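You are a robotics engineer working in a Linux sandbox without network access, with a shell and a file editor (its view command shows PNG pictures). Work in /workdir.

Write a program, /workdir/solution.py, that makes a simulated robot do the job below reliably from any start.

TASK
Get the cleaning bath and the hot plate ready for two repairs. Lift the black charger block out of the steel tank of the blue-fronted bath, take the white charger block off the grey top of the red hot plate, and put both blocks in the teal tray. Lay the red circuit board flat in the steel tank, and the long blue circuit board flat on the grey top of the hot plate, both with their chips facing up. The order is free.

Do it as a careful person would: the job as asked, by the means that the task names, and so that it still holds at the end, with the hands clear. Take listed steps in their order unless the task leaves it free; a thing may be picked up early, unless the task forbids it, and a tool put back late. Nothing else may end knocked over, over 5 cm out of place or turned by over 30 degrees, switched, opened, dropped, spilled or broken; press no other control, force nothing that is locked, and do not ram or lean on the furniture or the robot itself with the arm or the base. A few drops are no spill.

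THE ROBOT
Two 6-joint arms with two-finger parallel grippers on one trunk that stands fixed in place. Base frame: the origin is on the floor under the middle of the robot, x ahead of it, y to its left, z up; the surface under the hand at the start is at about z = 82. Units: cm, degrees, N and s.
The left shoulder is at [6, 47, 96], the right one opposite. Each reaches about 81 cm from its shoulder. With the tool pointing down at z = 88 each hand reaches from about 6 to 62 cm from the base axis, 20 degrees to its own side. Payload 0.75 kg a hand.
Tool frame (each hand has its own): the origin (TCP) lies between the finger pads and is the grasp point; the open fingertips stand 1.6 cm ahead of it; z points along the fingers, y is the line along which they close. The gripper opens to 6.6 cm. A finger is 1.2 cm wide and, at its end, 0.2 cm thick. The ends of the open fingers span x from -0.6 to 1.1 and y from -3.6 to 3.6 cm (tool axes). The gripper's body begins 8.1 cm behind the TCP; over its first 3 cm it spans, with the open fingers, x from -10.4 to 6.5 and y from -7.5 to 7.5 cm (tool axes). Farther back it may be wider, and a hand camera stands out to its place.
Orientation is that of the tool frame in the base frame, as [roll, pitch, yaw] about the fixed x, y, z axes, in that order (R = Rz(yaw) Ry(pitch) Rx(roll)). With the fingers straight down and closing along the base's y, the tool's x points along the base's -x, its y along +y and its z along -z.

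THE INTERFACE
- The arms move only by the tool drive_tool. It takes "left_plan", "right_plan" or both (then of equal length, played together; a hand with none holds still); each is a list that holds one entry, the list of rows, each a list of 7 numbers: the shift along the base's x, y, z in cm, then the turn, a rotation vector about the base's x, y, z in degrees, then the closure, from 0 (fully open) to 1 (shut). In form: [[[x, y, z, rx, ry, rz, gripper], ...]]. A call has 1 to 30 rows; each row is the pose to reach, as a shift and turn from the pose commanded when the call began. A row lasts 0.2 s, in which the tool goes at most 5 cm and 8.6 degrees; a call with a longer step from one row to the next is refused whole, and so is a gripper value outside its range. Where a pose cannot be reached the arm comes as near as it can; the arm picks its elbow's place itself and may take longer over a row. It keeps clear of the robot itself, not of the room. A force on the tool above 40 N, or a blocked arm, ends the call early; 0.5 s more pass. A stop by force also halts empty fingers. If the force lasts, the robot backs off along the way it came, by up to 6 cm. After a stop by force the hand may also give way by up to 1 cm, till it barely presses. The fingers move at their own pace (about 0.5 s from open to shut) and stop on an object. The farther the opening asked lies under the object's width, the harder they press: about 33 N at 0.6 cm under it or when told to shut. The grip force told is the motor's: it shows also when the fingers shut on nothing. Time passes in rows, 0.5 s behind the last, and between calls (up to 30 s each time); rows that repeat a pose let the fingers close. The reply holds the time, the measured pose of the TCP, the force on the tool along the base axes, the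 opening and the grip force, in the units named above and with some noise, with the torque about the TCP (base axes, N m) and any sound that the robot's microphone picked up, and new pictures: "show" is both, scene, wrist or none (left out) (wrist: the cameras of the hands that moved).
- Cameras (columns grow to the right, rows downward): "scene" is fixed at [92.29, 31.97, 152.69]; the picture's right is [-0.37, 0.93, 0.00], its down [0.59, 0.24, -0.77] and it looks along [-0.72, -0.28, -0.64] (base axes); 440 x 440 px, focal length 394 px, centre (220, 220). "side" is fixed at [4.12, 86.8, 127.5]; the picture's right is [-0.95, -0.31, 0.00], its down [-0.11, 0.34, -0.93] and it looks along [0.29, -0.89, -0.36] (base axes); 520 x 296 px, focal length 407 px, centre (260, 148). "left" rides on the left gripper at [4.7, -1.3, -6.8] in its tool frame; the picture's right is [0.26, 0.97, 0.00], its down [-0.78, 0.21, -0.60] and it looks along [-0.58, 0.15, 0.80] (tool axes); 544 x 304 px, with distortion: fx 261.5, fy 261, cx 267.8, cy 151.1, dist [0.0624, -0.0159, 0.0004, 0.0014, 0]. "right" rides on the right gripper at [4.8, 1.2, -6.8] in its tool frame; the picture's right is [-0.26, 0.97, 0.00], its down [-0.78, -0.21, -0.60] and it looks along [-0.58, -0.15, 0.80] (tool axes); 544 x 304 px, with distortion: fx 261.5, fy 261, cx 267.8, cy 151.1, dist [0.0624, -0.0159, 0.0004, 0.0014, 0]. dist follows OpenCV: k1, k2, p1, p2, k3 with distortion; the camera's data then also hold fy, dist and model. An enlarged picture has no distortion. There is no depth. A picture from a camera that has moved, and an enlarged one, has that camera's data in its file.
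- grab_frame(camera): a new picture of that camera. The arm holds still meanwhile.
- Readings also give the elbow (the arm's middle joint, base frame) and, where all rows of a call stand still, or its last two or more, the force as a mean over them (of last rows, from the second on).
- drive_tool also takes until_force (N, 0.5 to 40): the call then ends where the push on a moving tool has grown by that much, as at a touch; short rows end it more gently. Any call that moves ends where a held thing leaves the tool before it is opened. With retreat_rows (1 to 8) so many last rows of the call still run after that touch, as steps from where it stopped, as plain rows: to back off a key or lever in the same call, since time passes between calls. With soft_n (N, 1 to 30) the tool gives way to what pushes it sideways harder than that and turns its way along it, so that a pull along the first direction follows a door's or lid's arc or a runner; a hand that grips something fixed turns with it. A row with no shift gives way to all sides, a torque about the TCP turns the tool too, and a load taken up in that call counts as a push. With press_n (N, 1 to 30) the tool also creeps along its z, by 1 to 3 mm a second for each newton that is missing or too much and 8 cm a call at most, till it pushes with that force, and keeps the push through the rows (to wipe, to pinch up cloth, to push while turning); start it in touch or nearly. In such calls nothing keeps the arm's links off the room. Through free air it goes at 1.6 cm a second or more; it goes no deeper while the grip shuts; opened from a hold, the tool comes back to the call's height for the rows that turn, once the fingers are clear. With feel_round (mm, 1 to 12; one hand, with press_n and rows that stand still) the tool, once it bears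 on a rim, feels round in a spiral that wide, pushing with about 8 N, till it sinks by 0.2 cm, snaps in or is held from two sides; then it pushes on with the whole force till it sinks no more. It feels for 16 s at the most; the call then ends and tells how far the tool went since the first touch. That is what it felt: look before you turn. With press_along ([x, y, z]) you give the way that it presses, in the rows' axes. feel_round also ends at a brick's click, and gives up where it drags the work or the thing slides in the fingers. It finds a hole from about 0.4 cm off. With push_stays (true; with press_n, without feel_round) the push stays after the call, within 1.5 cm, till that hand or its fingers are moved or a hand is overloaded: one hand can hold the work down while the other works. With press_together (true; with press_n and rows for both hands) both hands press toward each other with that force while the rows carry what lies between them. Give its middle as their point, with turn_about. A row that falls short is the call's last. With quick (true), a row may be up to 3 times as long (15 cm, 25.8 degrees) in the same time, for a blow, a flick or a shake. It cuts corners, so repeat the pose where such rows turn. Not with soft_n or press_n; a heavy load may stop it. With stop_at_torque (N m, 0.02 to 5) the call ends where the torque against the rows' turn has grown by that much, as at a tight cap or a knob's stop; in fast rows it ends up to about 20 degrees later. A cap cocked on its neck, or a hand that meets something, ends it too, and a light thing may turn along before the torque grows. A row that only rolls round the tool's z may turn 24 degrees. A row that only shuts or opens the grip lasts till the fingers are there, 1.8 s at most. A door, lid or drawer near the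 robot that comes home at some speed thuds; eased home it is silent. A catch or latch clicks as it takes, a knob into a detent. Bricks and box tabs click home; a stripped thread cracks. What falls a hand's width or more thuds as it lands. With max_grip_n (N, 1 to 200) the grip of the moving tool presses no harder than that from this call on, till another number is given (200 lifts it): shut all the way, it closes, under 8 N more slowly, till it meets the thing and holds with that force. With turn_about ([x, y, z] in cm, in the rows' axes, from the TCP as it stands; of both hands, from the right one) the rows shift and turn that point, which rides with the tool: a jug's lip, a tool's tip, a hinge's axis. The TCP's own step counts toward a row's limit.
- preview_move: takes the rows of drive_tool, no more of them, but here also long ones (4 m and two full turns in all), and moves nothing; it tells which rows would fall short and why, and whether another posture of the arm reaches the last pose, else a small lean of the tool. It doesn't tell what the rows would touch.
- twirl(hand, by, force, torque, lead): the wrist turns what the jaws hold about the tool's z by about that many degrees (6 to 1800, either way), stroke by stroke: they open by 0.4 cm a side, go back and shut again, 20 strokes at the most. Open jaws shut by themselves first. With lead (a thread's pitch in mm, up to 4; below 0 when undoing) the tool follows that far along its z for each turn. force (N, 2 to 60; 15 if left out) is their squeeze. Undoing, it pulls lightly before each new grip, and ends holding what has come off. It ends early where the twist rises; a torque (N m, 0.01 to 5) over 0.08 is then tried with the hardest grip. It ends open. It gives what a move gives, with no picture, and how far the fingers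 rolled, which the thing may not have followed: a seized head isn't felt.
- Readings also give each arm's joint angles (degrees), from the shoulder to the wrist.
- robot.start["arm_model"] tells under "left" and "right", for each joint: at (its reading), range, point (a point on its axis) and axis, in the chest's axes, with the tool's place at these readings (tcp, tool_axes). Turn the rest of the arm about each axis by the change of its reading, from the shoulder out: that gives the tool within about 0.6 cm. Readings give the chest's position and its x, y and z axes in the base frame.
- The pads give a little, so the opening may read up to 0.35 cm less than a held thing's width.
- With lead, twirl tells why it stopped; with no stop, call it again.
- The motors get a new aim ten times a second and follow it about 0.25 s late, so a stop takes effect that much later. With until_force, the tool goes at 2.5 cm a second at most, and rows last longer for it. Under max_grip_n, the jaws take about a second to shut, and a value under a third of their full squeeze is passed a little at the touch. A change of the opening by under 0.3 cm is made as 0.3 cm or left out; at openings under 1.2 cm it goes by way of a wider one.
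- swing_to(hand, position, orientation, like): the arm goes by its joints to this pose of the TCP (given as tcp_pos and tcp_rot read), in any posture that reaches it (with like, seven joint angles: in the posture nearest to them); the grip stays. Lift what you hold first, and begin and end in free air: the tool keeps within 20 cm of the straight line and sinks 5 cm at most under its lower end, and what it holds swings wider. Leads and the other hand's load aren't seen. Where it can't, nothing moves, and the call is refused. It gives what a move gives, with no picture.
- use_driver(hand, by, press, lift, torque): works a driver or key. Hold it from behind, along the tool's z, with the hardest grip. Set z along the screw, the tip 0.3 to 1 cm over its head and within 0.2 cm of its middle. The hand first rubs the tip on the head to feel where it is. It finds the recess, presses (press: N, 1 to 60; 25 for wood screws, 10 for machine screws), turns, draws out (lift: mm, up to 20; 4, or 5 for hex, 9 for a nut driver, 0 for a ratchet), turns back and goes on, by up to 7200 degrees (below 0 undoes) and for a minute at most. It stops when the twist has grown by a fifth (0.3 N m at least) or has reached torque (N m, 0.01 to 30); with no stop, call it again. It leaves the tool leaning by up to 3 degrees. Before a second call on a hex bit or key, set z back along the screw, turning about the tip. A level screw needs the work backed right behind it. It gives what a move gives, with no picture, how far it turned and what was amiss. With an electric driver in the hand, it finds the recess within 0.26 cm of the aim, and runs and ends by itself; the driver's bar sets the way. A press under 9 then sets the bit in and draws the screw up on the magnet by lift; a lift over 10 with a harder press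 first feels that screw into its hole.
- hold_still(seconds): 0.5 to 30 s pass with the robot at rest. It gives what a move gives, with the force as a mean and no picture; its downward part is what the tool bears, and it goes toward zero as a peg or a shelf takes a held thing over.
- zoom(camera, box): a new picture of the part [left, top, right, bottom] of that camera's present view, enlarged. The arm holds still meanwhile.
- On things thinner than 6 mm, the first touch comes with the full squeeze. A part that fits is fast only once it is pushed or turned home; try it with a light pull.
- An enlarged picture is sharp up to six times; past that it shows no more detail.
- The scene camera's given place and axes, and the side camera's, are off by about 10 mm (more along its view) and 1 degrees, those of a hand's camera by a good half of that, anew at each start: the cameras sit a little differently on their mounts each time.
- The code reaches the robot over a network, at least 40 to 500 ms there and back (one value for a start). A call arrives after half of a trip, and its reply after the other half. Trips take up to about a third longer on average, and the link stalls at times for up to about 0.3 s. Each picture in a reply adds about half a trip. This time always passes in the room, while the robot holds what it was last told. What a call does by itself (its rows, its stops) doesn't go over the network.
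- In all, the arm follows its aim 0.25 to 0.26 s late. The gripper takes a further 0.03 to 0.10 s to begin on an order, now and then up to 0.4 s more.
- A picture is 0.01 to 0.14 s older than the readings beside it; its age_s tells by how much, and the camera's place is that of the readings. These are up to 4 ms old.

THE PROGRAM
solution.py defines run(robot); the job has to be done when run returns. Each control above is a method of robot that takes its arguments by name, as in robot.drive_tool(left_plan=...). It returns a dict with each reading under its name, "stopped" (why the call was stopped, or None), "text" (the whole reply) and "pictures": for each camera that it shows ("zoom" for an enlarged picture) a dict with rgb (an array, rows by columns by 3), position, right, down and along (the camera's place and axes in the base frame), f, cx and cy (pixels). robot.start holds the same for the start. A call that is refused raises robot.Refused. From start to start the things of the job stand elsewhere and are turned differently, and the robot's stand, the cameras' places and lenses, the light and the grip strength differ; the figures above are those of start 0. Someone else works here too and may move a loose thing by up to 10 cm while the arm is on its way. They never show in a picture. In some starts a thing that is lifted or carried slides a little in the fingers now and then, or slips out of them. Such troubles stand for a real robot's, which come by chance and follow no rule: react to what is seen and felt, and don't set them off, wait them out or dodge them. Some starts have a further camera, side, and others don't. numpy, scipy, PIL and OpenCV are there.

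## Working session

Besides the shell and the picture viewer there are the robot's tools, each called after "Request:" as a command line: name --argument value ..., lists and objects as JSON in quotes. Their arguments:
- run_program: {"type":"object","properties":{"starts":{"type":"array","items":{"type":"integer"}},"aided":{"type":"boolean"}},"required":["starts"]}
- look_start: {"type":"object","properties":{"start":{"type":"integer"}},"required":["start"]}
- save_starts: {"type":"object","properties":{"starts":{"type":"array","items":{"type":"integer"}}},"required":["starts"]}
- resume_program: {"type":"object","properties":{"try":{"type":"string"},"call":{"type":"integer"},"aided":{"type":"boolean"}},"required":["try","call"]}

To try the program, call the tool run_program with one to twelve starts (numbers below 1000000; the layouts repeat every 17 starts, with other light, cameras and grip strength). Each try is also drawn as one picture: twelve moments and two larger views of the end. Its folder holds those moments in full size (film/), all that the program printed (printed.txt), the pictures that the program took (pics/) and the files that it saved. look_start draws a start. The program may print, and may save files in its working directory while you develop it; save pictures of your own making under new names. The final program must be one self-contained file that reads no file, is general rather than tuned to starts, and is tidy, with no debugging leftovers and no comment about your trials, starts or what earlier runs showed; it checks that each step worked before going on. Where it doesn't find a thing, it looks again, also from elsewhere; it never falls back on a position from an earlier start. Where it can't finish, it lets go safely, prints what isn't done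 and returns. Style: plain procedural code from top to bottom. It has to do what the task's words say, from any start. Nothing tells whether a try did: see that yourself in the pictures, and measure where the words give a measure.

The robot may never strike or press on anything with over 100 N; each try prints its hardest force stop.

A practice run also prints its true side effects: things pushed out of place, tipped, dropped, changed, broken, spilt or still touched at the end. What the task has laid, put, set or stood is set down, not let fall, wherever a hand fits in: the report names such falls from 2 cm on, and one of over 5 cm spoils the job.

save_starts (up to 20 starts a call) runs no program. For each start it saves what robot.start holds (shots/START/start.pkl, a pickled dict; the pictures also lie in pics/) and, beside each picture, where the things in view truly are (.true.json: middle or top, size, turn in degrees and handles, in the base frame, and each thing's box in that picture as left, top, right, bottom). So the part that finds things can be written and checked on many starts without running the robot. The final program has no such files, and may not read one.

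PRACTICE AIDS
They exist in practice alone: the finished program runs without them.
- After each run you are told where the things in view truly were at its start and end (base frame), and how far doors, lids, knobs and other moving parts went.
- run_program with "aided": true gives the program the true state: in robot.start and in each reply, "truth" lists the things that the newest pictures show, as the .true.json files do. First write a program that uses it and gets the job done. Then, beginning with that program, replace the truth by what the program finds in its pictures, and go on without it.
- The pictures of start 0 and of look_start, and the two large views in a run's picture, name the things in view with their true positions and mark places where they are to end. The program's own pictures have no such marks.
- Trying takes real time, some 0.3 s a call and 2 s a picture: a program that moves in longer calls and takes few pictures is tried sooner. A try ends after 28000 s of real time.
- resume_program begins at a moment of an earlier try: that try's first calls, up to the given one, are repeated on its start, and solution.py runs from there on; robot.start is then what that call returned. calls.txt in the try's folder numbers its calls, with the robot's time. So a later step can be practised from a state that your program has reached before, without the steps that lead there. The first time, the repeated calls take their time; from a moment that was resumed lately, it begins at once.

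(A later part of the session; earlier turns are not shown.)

View /tmp/w0.png

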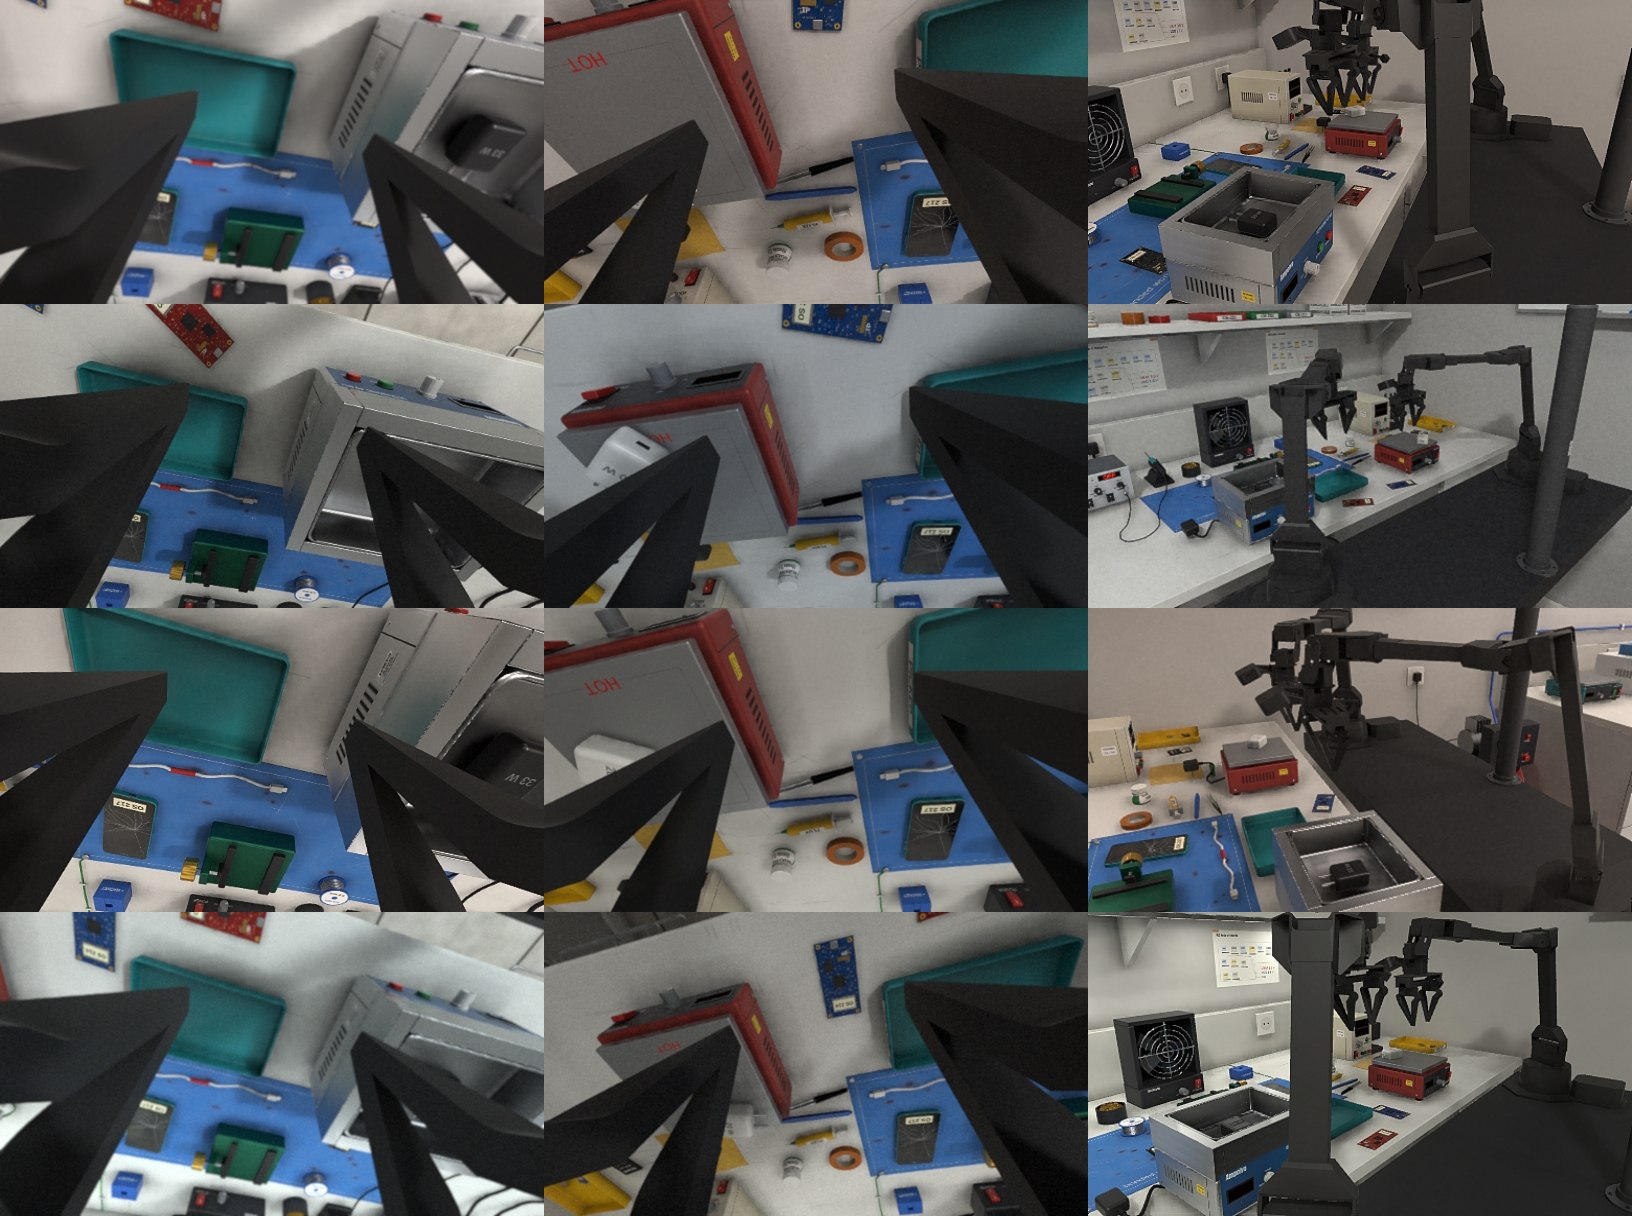

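View /tmp/w1.png

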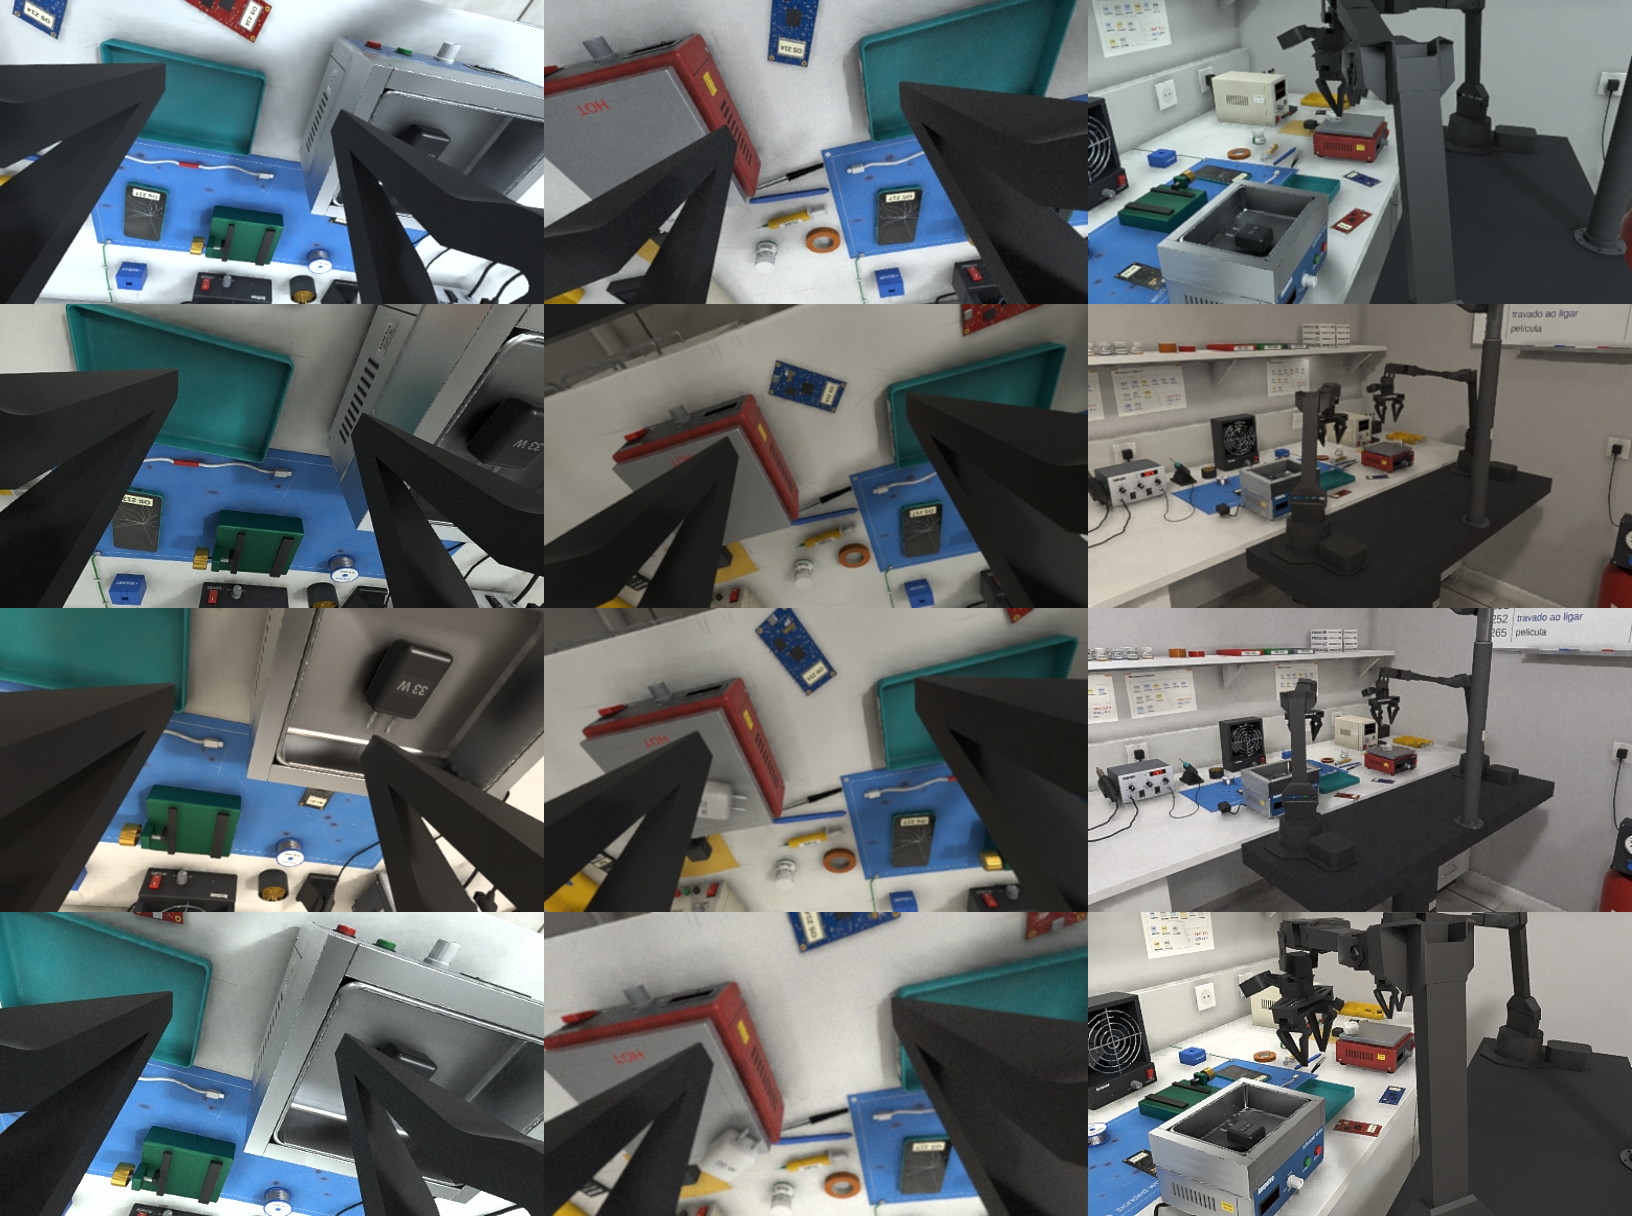

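```bash
mkdir -p /workdir/dev; cd /workdir; cat > dev/base.py <<'E'
import pickle, time
import numpy as np
from scipy.spatial.transform import Rotation as Rot
LOG=[]
def rpy(v): return Rot.from_euler('xyz',v,degrees=True).as_matrix()
def down(yaw): return rpy([180,0,180+yaw])
class S: pass
def init(robot):
    S.r=robot; S.now=robot.start; S.grip={'left':0.,'right':0.}; LOG.append(('start',robot.start))
def call(name,tag='',**kw):
    r=getattr(S.r,name)(**kw); LOG.append((tag or name,r))
    if 'left_tcp_pos' in r: S.now=r
    return r
def pose(h): return np.array(S.now[h+'_tcp_pos']), rpy(S.now[h+'_tcp_rot'])
def brief(h,tag=''):
    r=S.now
    print(tag,'t',r['clock'],r[h+'_tcp_pos'],r[h+'_tcp_rot'],'F',r[h+'_force'],'T',r[h+'_ft_torque'],'gap',r[h+'_finger_gap'],r[h+'_finger_force'],r['stopped'])
def rel(h,d,rv=(0,0,0),g=None,step=2.5,hold=0,**kw):
    d=np.array(d,float); rv=np.array(rv,float)
    if g is not None: S.grip[h]=g
    n=int(max(1,np.ceil(np.linalg.norm(d)/step),np.ceil(np.linalg.norm(rv)/7.5)))
    rows=[[*(d*k/n),*(rv*k/n),S.grip[h]] for k in range(1,n+1)]
    rows+= [rows[-1]]*hold
    return call('drive_tool',**{h+'_plan':[[[float(x) for x in r] for r in rows]]},**kw)
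def goto(h,p,R,it=2,**kw):
    for i in range(it):
        p0,R0=pose(h)
        rel(h,np.array(p)-p0,Rot.from_matrix(R@R0.T).as_rotvec(degrees=True),**kw)
        brief(h,'goto')
def save():
    pickle.dump(LOG,open('log.pkl','wb'))
E
cat > dev/e1.py <<'E'
def run(robot):
    init(robot)
    try:
        r=call('zoom','zscene',camera='scene',box=[0,200,440,440]); print(r['text']); print({k:(v if k!='rgb' else v.shape) for k,v in r['pictures']['zoom'].items()}); print(r.keys())
        r=call('zoom','zleft',camera='left',box=[0,0,544,304]); print({k:(v if k!='rgb' else v.shape) for k,v in r['pictures']['zoom'].items()})
        r=call('zoom','zleft2',camera='left',box=[150,40,420,200]); print({k:(v if k!='rgb' else v.shape) for k,v in r['pictures']['zoom'].items()})
        r=call('grab_frame','g',camera='left'); print(r['text']); print(r['truth'])
        goto('right',[34,-25,108],down(0))
        for p,y in [([25,6,100],0),([31,6,92],0),([31,6,86],0),([31,6,92],87),([31,6,86],87),([31,6,92],-90)]:
            goto('left',p,down(y),it=3)
            call('grab_frame','view',camera='left')
        print(S.now['text'])
        goto('left',[30,6,95],down(0))
        for g in (0.3,0.6,1.0,0):
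            rel('left',[0,0,0],g=g,show='wrist',tag='fingers'); brief('left')
        print(S.now['text'])
    finally:
        save()
E
cat dev/base.py dev/e1.py > solution.py
```

```text
(no output)
```

Request:
run_program --starts '[0]' --aided true

```text
start 0: the program ran to its end; ended at 47 s after 36 calls; force stops 0; side effects: none; picture: runs/002_start0/film.png
truly, at the start (base frame, cm): wall charger middle [36.6, 38.1, 92.5], turned -92.0 degrees; job tray middle [42.0, 10.5, 83.4], turned 2.0 degrees; wall charger middle [42.3, -25.5, 92.5], turned -34.0 degrees; logic board middle [31.4, 6.2, 82.2], turned 177.0 degrees; ultrasonic bath tank top [36.7, 38.1, 91.2], turned -90.0 degrees; logic board middle [30.5, -7.5, 82.2], turned 76.0 degrees; preheater plate top [39.0, -24.0, 91.2], turned -90.0 degrees; preheater middle [39.0, -24.0, 86.6], turned -90.0 degrees; preheater heat dial middle [29.0, -24.3, 85.6], turned to 0.0 degrees (shut 0.0, open 240.0); ultrasonic bath stop button middle [27.8, 30.4, 87.0], slid to -0.0 (shut 0.0, open 0.3); ultrasonic bath start button middle [27.8, 34.0, 87.0], slid to -0.0 (shut 0.0, open 0.3); tweezers middle [52.0, -13.0, 82.4], turned -80.0 degrees; preheater power switch middle [29.6, -30.5, 86.0], turned to -12.0 degrees (shut -12.0, open 12.0); mended lead right plug middle [53.0, -2.6, 82.6], turned -88.0 degrees; ultrasonic bath middle [36.7, 38.1, 89.3], turned -90.0 degrees; pry tool middle [56.0, -13.9, 82.3], turned -94.0 degrees
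truly, at the end (base frame, cm): wall charger middle [36.6, 38.1, 92.5], turned -92.0 degrees; job tray middle [42.0, 10.5, 83.4], turned 2.0 degrees; wall charger middle [42.3, -25.5, 92.5], turned -34.0 degrees; logic board middle [31.4, 6.2, 82.2], turned 177.0 degrees; ultrasonic bath tank top [36.7, 38.1, 91.2], turned -90.0 degrees; logic board middle [30.5, -7.5, 82.2], turned 76.0 degrees; preheater plate top [39.0, -24.0, 91.2], turned -90.0 degrees; preheater middle [39.0, -24.0, 86.6], turned -90.0 degrees; preheater heat dial middle [29.0, -24.3, 85.6], turned to 0.0 degrees (shut 0.0, open 240.0); ultrasonic bath stop button middle [27.8, 30.4, 87.0], slid to -0.0 (shut 0.0, open 0.3); sleeved splice middle [52.5, 10.5, 82.6], turned -88.0 degrees; mended lead right half middle [52.9, 3.7, 82.4]; mended lead right plug middle [53.0, -2.6, 82.6], turned -88.0 degrees; mended lead left half middle [52.1, 17.3, 82.4]; ultrasonic bath start button middle [27.8, 34.0, 87.0], slid to -0.0 (shut 0.0, open 0.3); preheater cord middle [51.1, -28.8, 83.7]
truly, parts that move: preheater heat dial turns from 0 (shut) to 240 (open) degrees: 0 at the start, 0 to 0 on the way, 0 at the end; ultrasonic bath stop button slides from 0 (shut) to 3 (open) mm: -0 at the start, -0 to -0 on the way, -0 at the end; ultrasonic bath start button slides from 0 (shut) to 3 (open) mm: -0 at the start, -0 to -0 on the way, -0 at the end; preheater power switch turns from -12 (shut) to 12 (open) degrees: -12 at the start, -12 to -12 on the way, -12 at the end; ultrasonic bath time dial turns from 0 (shut) to 240 (open) degrees: 120 at the start, 120 to 120 on the way, 120 at the end
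.3, 90.3] F [7.8, -11.8, -3.9] T [0.29, 0.2, 0.05] gap 6.6 0.0 None
goto t 34.9 [31.14, 5.73, 92.24] [179.9, 0.1, 89.9] F [11.7, -19.5, -0.5] T [0.32, 0.31, 0.03] gap 6.6 0.0 None
goto t 36.0 [31.0, 5.96, 92.07] [179.7, 0.4, 89.8] F [12.0, -19.5, 0.1] T [0.3, 0.3, 0.07] gap 6.6 0.0 None
clock: 36.0
left_tcp_pos: [31.0, 5.96, 92.07]
left_tcp_rot: [179.7, 0.4, 89.8]
left_force: [12.0, -19.5, 0.1]
left_ft_torque: [0.3, 0.3, 0.07]
left_finger_gap: 6.6
left_finger_force: 0.0
left_joint angles: [58.7, 27.1, 0.0, 78.3, -0.1, 74.2, -31.5]
left_elbow: [15.89, 30.79, 120.01]
right_tcp_pos: [33.77, -25.33, 108.2]
right_tcp_rot: [179.8, -0.2, 179.9]
right_force: [2.9, 2.9, 0.5]
right_ft_torque: [0.09, -0.1, 0.03]
right_finger_gap: 6.6
right_finger_force: 0.0
right_joint angles: [37.8, -1.2, 0.0, 87.2, 0.3, 94.1, 37.9]
right_elbow: [10.19, -43.71, 126.11]
left joints allow a turn about the tool's z of: [140.0, -200.0]
chest position: [0.02, 0.02, 96.0]
chest axes: [[1.0, 0.0, 0.0], [0.0, 1.0, 0.0], [0.0, 0.0, 1.0]]
goto t 39.9 [30.05, 6.12, 95.16] [176.3, 0.9, 179.4] F [-2.6, 5.3, -7.1] T [-0.37, -0.28, -0.07] gap 6.6 0.1 None
goto t 41.0 [29.89, 5.71, 94.9] [179.9, 0.2, -179.6] F [10.8, -19.6, 1.8] T [0.33, 0.12, 0.0] gap 6.6 0.0 None
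 t 42.3 [29.88, 5.74, 94.88] [180.0, 0.1, -179.5] F [6.0, -11.2, -3.2] T [-0.35, -0.08, -0.02] gap 4.61 0.0 None
 t 44.1 [29.89, 5.76, 94.92] [180.0, 0.2, -179.5] F [6.0, -10.4, -3.3] T [-0.34, -0.08, 0.05] gap 2.59 0.1 None
 t 45.5 [29.9, 5.74, 94.97] [-179.9, 0.0, -179.6] F [1.6, -3.7, -4.6] T [-0.35, -0.31, 0.02] gap 0.0 25.7 None
 t 47.1 [29.91, 5.74, 95.01] [-179.9, 0.0, -179.5] F [3.2, -6.2, -3.7] T [-0.27, -0.03, 0.02] gap 6.6 0.1 None
clock: 47.1
left_tcp_pos: [29.91, 5.74, 95.01]
left_tcp_rot: [-179.9, 0.0, -179.5]
left_force: [3.2, -6.2, -3.7]
left_mean force: [2.85, -5.32, -4.8]
left_ft_torque: [-0.27, -0.03, 0.02]
left_finger_gap: 6.6
left_finger_force: 0.1
left_joint angles: [59.9, 25.2, 0.0, 75.6, 0.1, 79.1, 60.2]
left_elbow: [15.09, 31.3, 120.6]
right_tcp_pos: [33.74, -25.34, 108.28]
right_tcp_rot: [179.8, -0.2, 179.9]
right_force: [2.4, 2.6, -0.1]
right_mean force: [2.48, 2.23, -0.01]
right_ft_torque: [0.01, -0.07, 0.01]
right_finger_gap: 6.6
right_finger_force: 0.0
right_joint angles: [37.8, -1.3, 0.0, 87.3, 0.3, 94.1, 37.9]
right_elbow: [10.21, -43.8, 126.11]
left joints allow a turn about the tool's z of: [230.0, -110.0]
chest position: [0.02, 0.02, 96.0]
chest axes: [[1.0, 0.0, 0.0], [0.0, 1.0, 0.0], [0.0, 0.0, 1.0]]
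```

```bash
cd /workdir; ls runs/002_start0 runs/002_start0/pics; cut -c1-420 runs/002_start0/printed.txt | head -50
```

```text
runs/002_start0:
calls.txt
film
film.png
log.pkl
pics
printed.txt
solution.py

runs/002_start0/pics:
000_left.json
000_left.png
000_right.json
000_right.png
000_scene.json
000_scene.png
000_side.json
000_side.png
001_zoom.json
001_zoom.png
002_zoom.json
002_zoom.png
003_zoom.json
003_zoom.png
004_left.json
004_left.png
011_left.json
011_left.png
016_left.json
016_left.png
021_left.json
021_left.png
026_left.json
026_left.png
031_left.json
031_left.png
036_left.json
036_left.png
040_left.json
040_left.png
041_left.json
041_left.png
042_left.json
042_left.png
044_left.json
044_left.png
1.00 times; it has an f, cx and cy of its own
{'position': array([ 92.29,  31.97, 152.69]), 'right': array([-0.3692,  0.9294,  0.    ]), 'down': array([ 0.5928,  0.2355, -0.7701]), 'along': array([-0.7157, -0.2843, -0.6379]), 'f': 393.7, 'cx': 220.0, 'cy': 220.0, 'age_s': 0.023, 'rgb': (440, 440, 3)}
dict_keys(['stopped', 'text', '1.00 times; it has an f, cx and cy of its own', 'truth', 'pictures'])
{'position': array([ 26.85,  15.01, 113.74]), 'right': array([-0.2552,  0.9669,  0.0084]), 'down': array([0.7787, 0.2003, 0.5946]), 'along': array([ 0.5732,  0.1583, -0.804 ]), 'f': 268.7, 'cx': 269.5, 'cy': 152.7, 'age_s': 0.035, 'rgb': (307, 544, 3)}
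{'position': array([ 26.85,  15.01, 113.74]), 'right': array([-0.2552,  0.9669,  0.0084]), 'down': array([0.7787, 0.2003, 0.5946]), 'along': array([ 0.5732,  0.1583, -0.804 ]), 'f': 505.4, 'cx': 240.5, 'cy': 212.7, 'age_s': 0.034, 'rgb': (307, 544, 3)}
taken
[{'name': 'wall charger', 'centre': [36.6, 38.1, 92.5], 'size': [4.0, 5.2, 2.6], 'yaw': -92.0, 'tilt': 2, 'foot_top_z': [91.1, 93.9]}, {'name': 'job tray', 'centre': [42.0, 10.5, 83.4], 'size': [13.0, 20.0, 2.5], 'yaw': 2.0, 'tilt': 1, 'foot_top_z': [82.0, 84.7]}, {'name': 'wall charger', 'centre': [42.3, -25.5, 92.5], 'size': [4.0, 5.2, 2.6], 'yaw': -34.0, 'tilt': 0, 'foot_top_z': [91.2, 93.8]}, {'name': 'logic boar
goto t 4.0 [34.39, -24.54, 107.85] [179.8, -0.1, -179.9] F [12.3, 10.3, 5.4] T [0.21, -0.41, -0.03] gap 6.6 0.0 None
goto t 5.1 [34.04, -25.03, 108.0] [179.8, -0.1, -180.0] F [13.2, 10.8, 5.2] T [0.2, -0.4, -0.06] gap 6.6 0.0 None
goto t 7.1 [25.04, 6.55, 100.21] [179.8, 0.0, -179.9] F [-6.4, 15.5, -4.0] T [0.42, 0.19, -0.01] gap 6.6 0.1 None
goto t 8.2 [24.94, 5.91, 100.02] [-180.0, 0.1, -179.9] F [-6.9, 17.3, -4.1] T [0.2, 0.07, -0.01] gap 6.6 0.0 None
goto t 9.2 [24.95, 5.86, 100.0] [-180.0, 0.1, -179.9] F [-3.0, 9.6, -1.0] T [0.35, 0.17, -0.02] gap 6.6 0.1 None
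goto t 11.6 [30.83, 5.83, 92.4] [-179.4, 0.5, 179.9] F [1.3, -2.9, 7.1] T [0.4, 0.09, -0.03] gap 6.6 0.0 None
goto t 12.7 [31.01, 5.98, 91.88] [-179.6, -0.1, 179.8] F [-3.5, 4.4, 2.6] T [-0.04, -0.1, 0.0] gap 6.6 0.1 None
goto t 13.8 [30.96, 6.11, 91.68] [179.8, -0.4, 179.8] F [-9.7, 15.3, -3.4] T [-0.4, -0.24, 0.04] gap 6.6 0.0 None
goto t 15.7 [31.2, 5.88, 86.51] [179.8, -0.1, -179.8] F [2.9, -2.0, 6.0] T [0.31, 0.32, 0.0] gap 6.6 0.1 None
goto t 16.8 [31.03, 6.14, 85.59] [179.9, 0.3, -179.8] F [3.9, -5.1, 3.9] T [0.34, 0.3, 0.01] gap 6.6 0.0 None
goto t 17.8 [30.92, 6.27, 85.63] [179.4, 0.0, 180.0] F [-7.8, 14.5, -1.5] T [-0.39, -0.3, 0.05] gap 6.6 0.1 None
goto t 21.6 [30.85, 5.98, 90.15] [179.5, 2.9, -93.5] F [0.6, -0.5, -8.2] T [-0.38, -0.26, -0.05] gap 6.6 0.0 None
goto t 22.6 [31.05, 5.6, 92.42] [-179.5, -0.3, -92.8] F [10.3, -18.6, -0.2] T [0.42, 0.12, -0.01] gap 6.6 0.0 None
goto t 23.6 [31.0, 5.95, 92.13] [180.0, -0.1, -92.8] F [10.1, -18.2, 0.1] T [0.12, -0.04, -0.02] gap 6.6 0.1 None
goto t 25.6 [31.01, 6.08, 88.02] [-178.9, -1.8, -92.8] F [0.9, -3.0, 5.1] T [0.44, 0.13, -0.02] gap 6.6 0.1 None
goto t 26.6 [30.82, 6.38, 85.65] [179.5, 0.3, -93.3] F [-8.7, 13.6, 2.1] T [0.29, 0.08, 0.0] gap 6.6 0.1 None
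goto t 27.7 [31.08, 6.0, 85.82] [180.0, -0.2, -92.9] F [-8.4, 15.9, -0.3] T [-0.19, -0.02, 0.01] gap 6.6 0.0 None
goto t 33.9 [31.06, 6.01, 90.12] [-177.7, -3.3, 90.3] F [7.8, -11.8, -3.9] T [0.29, 0.2, 0.05] gap 6.6 0.0 None
goto t 34.9 [31.14, 5.73, 92.24] [179.9, 0.1, 89.9] F [11.7, -19.5, -0.5] T [0.32, 0.31, 0.03] gap 6.6 0.0 None
goto t 36.0 [31.0, 5.96, 92.07] [179.7, 0.4, 89.8] F [12.0, -19.5, 0.1] T [0.3, 0.3, 0.07] gap 6.6 0.0 None
clock: 36.0
left_tcp_pos: [31.0, 5.96, 92.07]
left_tcp_rot: [179.7, 0.4, 89.8]
left_force: [12.0, -19.5, 0.1]
left_ft_torque: [0.3, 0.3, 0.07]
left_finger_gap: 6.6
left_finger_force: 0.0
left_joint angles: [58.7, 27.1, 0.0, 78.3, -0.1, 74.2, -31.5]
left_elbow: [15.89, 30.79, 120.01]
right_tcp_pos: [33.77, -25.33, 108.2]
right_tcp_rot: [179.8, -0.2, 179.9]
right_force: [2.9, 2.9, 0.5]
right_ft_torque: [0.09, -0.1, 0.03]
right_finger_gap: 6.6
right_finger_force: 0.0
right_joint angles: [37.8, -1.2, 0.0, 87.2, 0.3, 94.1, 37.9]
right_elbow: [10.19, -43.71, 126.11]
left joints allow a turn about the tool's z of: [140.0, -200.0]
chest position: [0.02, 0.02, 96.0]
chest axes: [[1.0, 0.0, 0.0], [0.0, 1.0, 0.0], [0.0, 0.0, 1.0]]
goto t 39.9 [30.05, 6.12, 95.16] [176.3, 0.9, 179.4] F [-2.6, 5.3, -7.1] T [-0.37, -0.28, -0.07] gap 6.6 0.1 None
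goto t 41.0 [29.89, 5.71, 94.9] [179.9, 0.2, -179.6] F [10.8, -19.6, 1.8] T [0.33, 0.12, 0.0] gap 6.6 0.0 None
 t 42.3 [29.88, 5.74, 94.88] [180.0, 0.1, -179.5] F [6.0, -11.2, -3.2] T [-0.35, -0.08, -0.02] gap 4.61 0.0 None
```

```bash
cd /workdir/runs/002_start0/pics; python3 -c "
import cv2, numpy as np
n=['002_zoom','003_zoom','011_left','016_left','021_left','026_left','031_left','036_left','040_left','041_left','042_left','044_left']
ims=[cv2.imread(x+'.png')[:304] for x in n]
cv2.imwrite('/tmp/a.png',np.vstack([np.hstack(ims[i:i+3]) for i in range(0,12,3)]))
"
```

```text
(no output)
```

View /tmp/a.png

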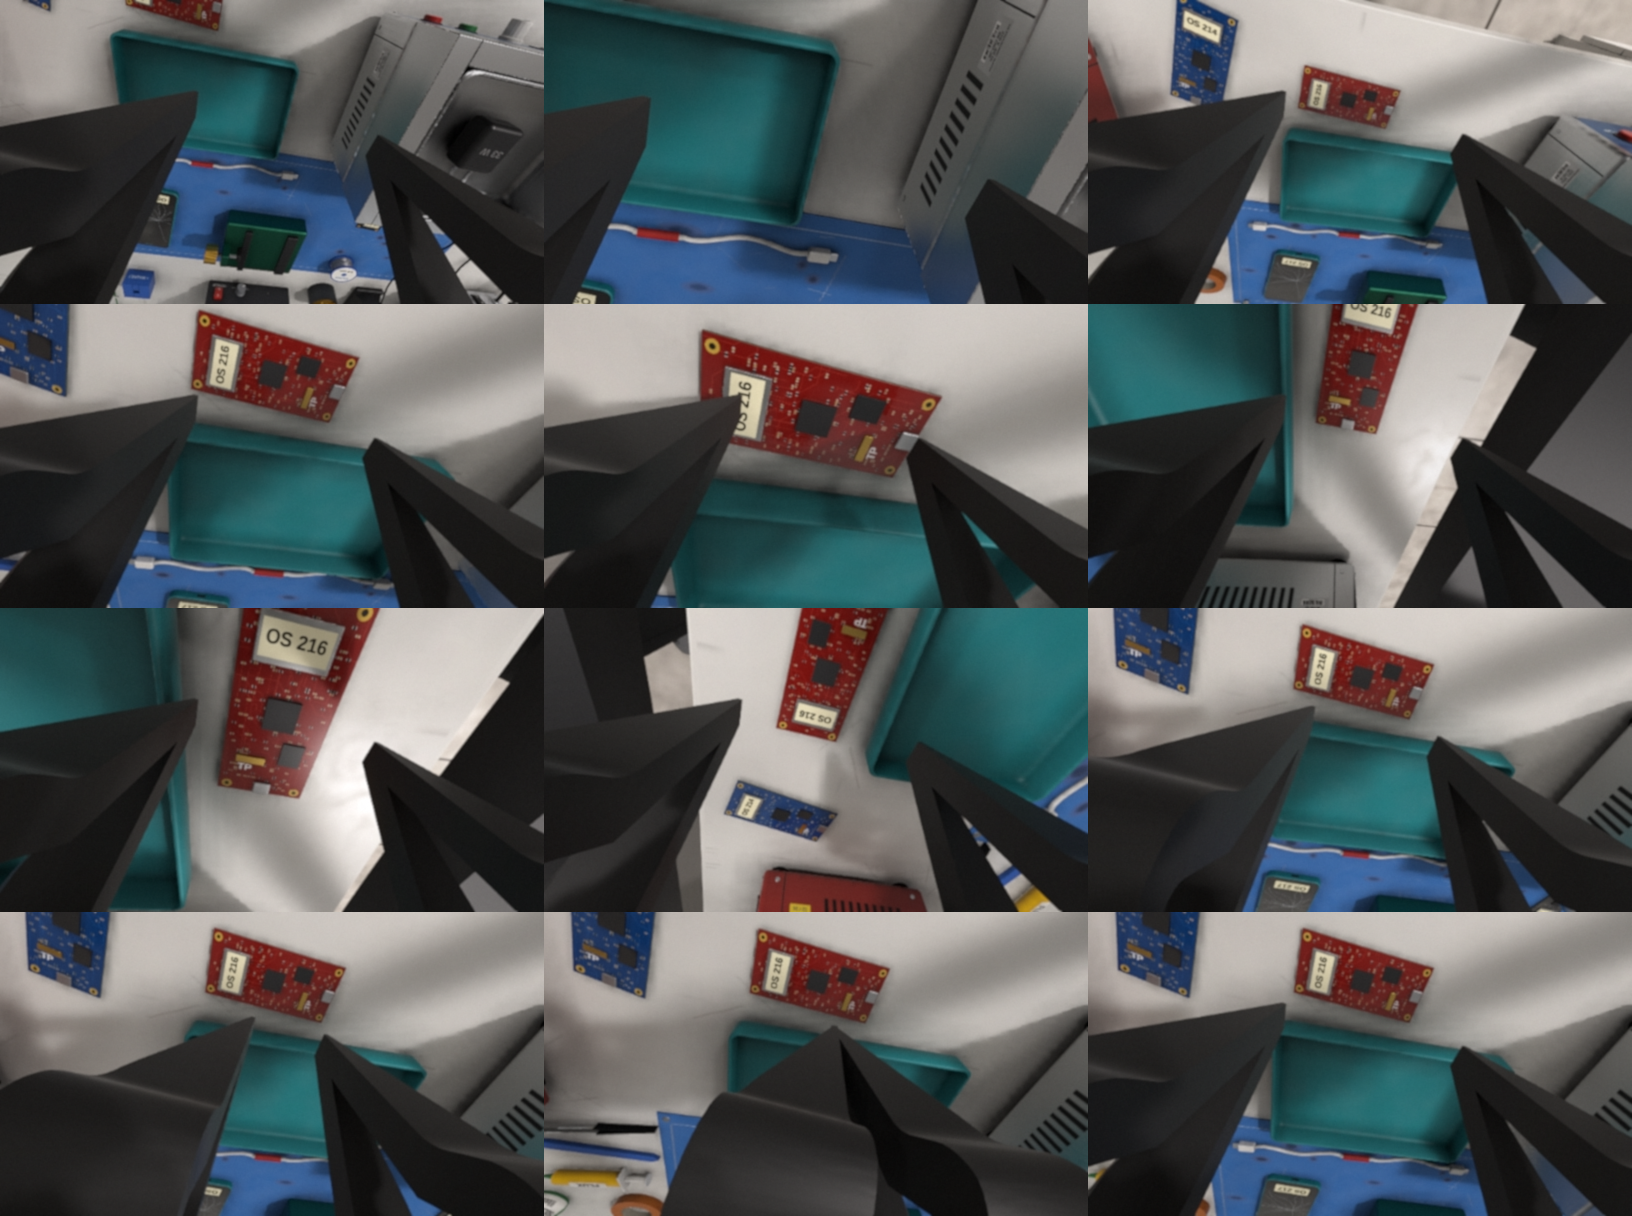

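```bash
cd /workdir; cat > dev/e2.py <<'E'
def proj(p,X):
    d=np.array(X)-p['position']; z=d@p['along']
    return p['cx']+p['f']*(d@p['right'])/z, p['cy']+p['f']*(d@p['down'])/z
def zoom_at(h,X,w,tag):
    p=call('grab_frame',tag+'_full',camera=h)['pictures'][h]
    u,v=proj(p,X); hh=w*304/544
    u=min(max(u,w/2),544-w/2); v=min(max(v,hh/2),304-hh/2)
    call('zoom',tag,camera=h,box=[int(u-w/2),int(v-hh/2),int(u+w/2),int(v+hh/2)])
def run(robot):
    init(robot)
    T=robot.start['truth']
    bs=sorted([t for t in T if t['name']=='logic board' and t['centre'][0]<50],key=lambda t:t['centre'][1])
    blue,red=bs[0]['centre'],bs[-1]['centre']
    try:
        for h,o,s,B in (('left','right',1,red),('right','left',-1,blue)):
            rel(h,[0,0,5]); rel(o,[0,0,5])
            goto(o,[25,-40*s,112],down(0),it=1)
            for yaw in (0,90*s,0,-90*s,-160*s):
                c,sn=np.cos(np.radians(yaw)),np.sin(np.radians(yaw))
                for back,z in ((10,104),(6,98),(4,94)):
                    goto(h,[B[0]-back*c,B[1]-back*sn,z+(0 if z>100 else 0)],down(yaw),it=2)
                    if z==94 and yaw==0: zoom_at(h,B,180,'zb')
                    else: call('grab_frame','view',camera=h)
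                rel(h,[0,0,10])
            goto(h,[B[0],B[1],106],down(-80*s),it=1)
            for x,y,z,yaw in ((25,20*s,108,0),(32,33*s,106,0),(36,28*s,104,-60*s),(38,25*s,108,90*s),(35,5*s,100,0),(42,5*s,96,0),(45,10*s,104,-90*s)):
                goto(h,[x,y,z],down(yaw),it=2)
                call('grab_frame','view',camera=h)
            rel(h,[0,0,6])
    finally:
        save()
E
cat dev/base.py dev/e2.py > solution.py
```

```text
(no output)
```

Request:
run_program --starts '[2]' --aided true

```text
start 2: the program ran to its end; ended at 172 s after 156 calls; force stops 0; side effects: none; picture: runs/003_start2/film.png
truly, at the start (base frame, cm): wall charger middle [36.6, 33.1, 92.5], turned -92.0 degrees; job tray middle [41.0, 5.0, 83.2], turned 0.0 degrees; wall charger middle [38.5, -31.1, 92.5], turned -33.0 degrees; logic board middle [28.0, 7.5, 82.2], turned 18.0 degrees; ultrasonic bath tank top [36.7, 33.1, 91.2], turned -90.0 degrees; logic board middle [27.2, -8.3, 82.2], turned -26.0 degrees; preheater plate top [39.0, -29.0, 91.2], turned -90.0 degrees; ultrasonic bath stop button middle [27.8, 25.4, 87.0], slid to -0.0 (shut 0.0, open 0.3); preheater middle [39.0, -29.0, 86.6], turned -90.0 degrees; preheater heat dial middle [29.0, -29.3, 85.6], turned to 0.0 degrees (shut 0.0, open 240.0); ultrasonic bath middle [36.7, 33.1, 89.3], turned -90.0 degrees; ultrasonic bath time dial middle [27.0, 34.0, 86.5], turned to 120.0 degrees (shut 0.0, open 240.0); mended lead left half middle [52.1, 12.3, 82.4]; preheater power switch middle [29.6, -35.5, 86.0], turned to -12.0 degrees (shut -12.0, open 12.0); tweezers middle [52.0, -18.0, 82.4], turned -80.0 degrees; mended lead left plug middle [52.0, 18.6, 82.6], turned -88.0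 degrees
truly, at the end (base frame, cm): wall charger middle [36.6, 33.1, 92.5], turned -92.0 degrees; job tray middle [41.0, 5.0, 83.2], turned 0.0 degrees; wall charger middle [38.5, -31.1, 92.5], turned -33.0 degrees; logic board middle [28.0, 7.5, 82.2], turned 18.0 degrees; ultrasonic bath tank top [36.7, 33.1, 91.2], turned -90.0 degrees; logic board middle [27.2, -8.3, 82.2], turned -26.0 degrees; preheater plate top [39.0, -29.0, 91.2], turned -90.0 degrees; mended lead right plug middle [53.0, -7.6, 82.6], turned -88.0 degrees; tweezers middle [52.0, -18.0, 82.4], turned -80.0 degrees; mended lead right half middle [52.9, -1.3, 82.4]; pry tool middle [56.0, -18.9, 82.3], turned -94.0 degrees; preheater middle [39.0, -29.0, 86.6], turned -90.0 degrees; sleeved splice middle [52.5, 5.5, 82.6], turned -88.0 degrees; flux syringe middle [60.9, -18.8, 82.9], turned -84.0 degrees; ultrasonic bath middle [36.7, 33.1, 89.3], turned -90.0 degrees; phone middle [66.0, -2.0, 82.7], turned -96.0 degrees
truly, parts that move: ultrasonic bath stop button slides from 0 (shut) to 3 (open) mm: -0 at the start, -0 to -0 on the way, -0 at the end; preheater heat dial turns from 0 (shut) to 240 (open) degrees: 0 at the start, 0 to 0 on the way, 0 at the end; ultrasonic bath time dial turns from 0 (shut) to 240 (open) degrees: 120 at the start, 120 to 120 on the way, 120 at the end; preheater power switch turns from -12 (shut) to 12 (open) degrees: -12 at the start, -12 to -12 on the way, -12 at the end; ultrasonic bath start button slides from 0 (shut) to 3 (open) mm: -0 at the start, -0 to -0 on the way, -0 at the end; board holder screw knob turns from 0 (shut) to 630 (open) degrees: 0 at the start, 0 to 0 on the way, 0 at the end; board holder jaw slides from 0 (shut) to 14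 (open) mm: 0 at the start, 0 to 0 on the way, 0 at the end
-0.22, 0.13, 0.02] gap 6.59 0.1 None
goto t 133.9 [36.16, -11.68, 105.32] [-179.4, 2.7, -20.0] F [-12.6, -13.4, -7.3] T [0.24, -0.21, -0.03] gap 6.59 0.1 None
goto t 134.8 [36.94, -11.74, 104.4] [-179.6, 0.3, -20.0] F [3.8, 2.2, 5.6] T [-0.15, 0.24, 0.04] gap 6.59 0.1 None
goto t 136.4 [32.86, -10.36, 96.47] [178.1, 0.5, -19.9] F [11.5, 15.0, 0.1] T [-0.09, 0.24, 0.0] gap 6.59 0.1 None
goto t 137.2 [32.82, -10.41, 97.65] [179.5, 0.0, -20.0] F [4.0, 3.4, -5.2] T [0.15, 0.0, 0.0] gap 6.59 0.0 None
goto t 138.6 [30.92, -9.67, 94.58] [-179.4, -0.6, -20.1] F [9.3, 13.3, 1.1] T [-0.25, 0.07, 0.05] gap 6.59 0.1 None
goto t 139.4 [30.78, -9.58, 94.44] [-179.2, -0.2, -20.0] F [-0.4, 1.8, -1.6] T [0.09, -0.2, 0.01] gap 6.59 0.2 None
goto t 143.9 [27.28, -8.24, 106.75] [-178.0, -2.2, -99.4] F [-2.7, -7.0, -8.9] T [0.2, -0.23, 0.02] gap 6.59 0.0 None
goto t 146.7 [24.97, -19.61, 108.38] [-177.9, 0.8, -179.9] F [6.0, 11.2, 4.1] T [0.18, -0.23, 0.0] gap 6.59 0.0 None
goto t 147.6 [25.0, -20.17, 108.0] [-179.6, 0.0, 179.5] F [6.6, 12.3, 6.5] T [-0.28, 0.09, -0.07] gap 6.59 0.0 None
goto t 149.6 [32.03, -33.07, 106.27] [179.1, -0.4, -179.7] F [8.9, 5.6, 5.0] T [-0.15, 0.12, -0.03] gap 6.59 0.1 None
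goto t 150.4 [32.09, -33.17, 105.96] [179.5, -0.1, 179.6] F [11.2, 4.1, 5.4] T [-0.07, 0.32, 0.05] gap 6.59 0.2 None
goto t 153.0 [35.5, -28.38, 104.23] [179.0, 0.5, -120.3] F [-10.9, -4.9, -4.7] T [-0.2, 0.12, -0.02] gap 6.59 0.1 None
goto t 153.9 [35.94, -27.95, 103.99] [179.9, 0.2, -119.7] F [-9.8, -7.9, -4.0] T [-0.13, 0.33, 0.04] gap 6.59 0.1 None
goto t 159.1 [38.29, -24.93, 108.01] [-179.0, 1.1, 90.0] F [-11.2, -9.2, -8.0] T [0.07, -0.3, 0.0] gap 6.59 0.1 None
goto t 159.9 [38.33, -24.71, 107.42] [-178.8, 0.8, 90.1] F [11.1, 7.2, 5.7] T [-0.24, 0.21, -0.03] gap 6.59 0.1 None
goto t 163.2 [34.71, -5.43, 100.45] [179.2, -1.9, 179.6] F [-11.6, -17.7, -6.8] T [0.24, -0.18, -0.02] gap 6.59 0.1 None
goto t 164.0 [34.94, -4.91, 99.95] [179.9, -0.1, -179.6] F [-1.7, -4.4, 1.5] T [-0.21, 0.21, 0.02] gap 6.59 0.0 None
goto t 165.7 [41.81, -4.84, 95.91] [-179.8, -0.1, -179.7] F [-17.6, -19.9, -7.8] T [0.18, -0.25, -0.01] gap 6.59 0.0 None
goto t 166.5 [42.0, -4.85, 95.58] [-179.8, 0.1, -179.9] F [8.4, 10.6, 4.9] T [-0.2, 0.3, 0.03] gap 6.59 0.0 None
goto t 169.5 [44.57, -9.22, 103.03] [178.5, 0.2, -105.0] F [-5.1, -4.2, 0.4] T [0.06, -0.22, -0.11] gap 6.59 0.0 None
goto t 171.1 [45.06, -9.88, 102.61] [178.8, -0.8, -89.6] F [-2.8, -2.0, -3.8] T [0.24, -0.18, 0.01] gap 6.59 0.0 None
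```

```bash
cd /workdir; cat > dev/lib.py <<'E'
import pickle, cv2, numpy as np, glob
from scipy.spatial.transform import Rotation as Rot
def load(run):
    return pickle.load(open(glob.glob(f'/workdir/runs/{run}*/log.pkl')[0],'rb'))
def sheet(ims,cols,path='/tmp/a.png',scale=1,size=(304,544),labels=None):
    out=[]
    for i,im in enumerate(ims):
        im=np.ascontiguousarray(im)
        if im.ndim==2: im=np.dstack([im]*3)
        c=np.zeros((*size,3),np.uint8); h,w=min(size[0],im.shape[0]),min(size[1],im.shape[1]); c[:h,:w]=im[:h,:w]
        if scale!=1: c=cv2.resize(c,None,fx=scale,fy=scale,interpolation=cv2.INTER_AREA if scale<1 else cv2.INTER_CUBIC)
        cv2.putText(c,str(labels[i] if labels else i),(3,14),0,0.5,(255,255,0),1); out.append(c)
    while len(out)%cols: out.append(out[0]*0)
    cv2.imwrite(path,np.vstack([np.hstack(out[i:i+cols]) for i in range(0,len(out),cols)])[...,::-1])
E
python3 -c "
import sys; sys.path.insert(0,'dev')
from lib import *
L=load('003')
P=[(t,list(r['pictures'].values())[0]) for t,r in L[1:] if r.get('pictures')]
print(len(P))
sheet([p['rgb'] for t,p in P if t!='zb'],6,scale=0.6)
sheet([p['rgb'] for t,p in P if t=='zb'],2,'/tmp/b.png',scale=1.4)
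"
```

```text
48
```

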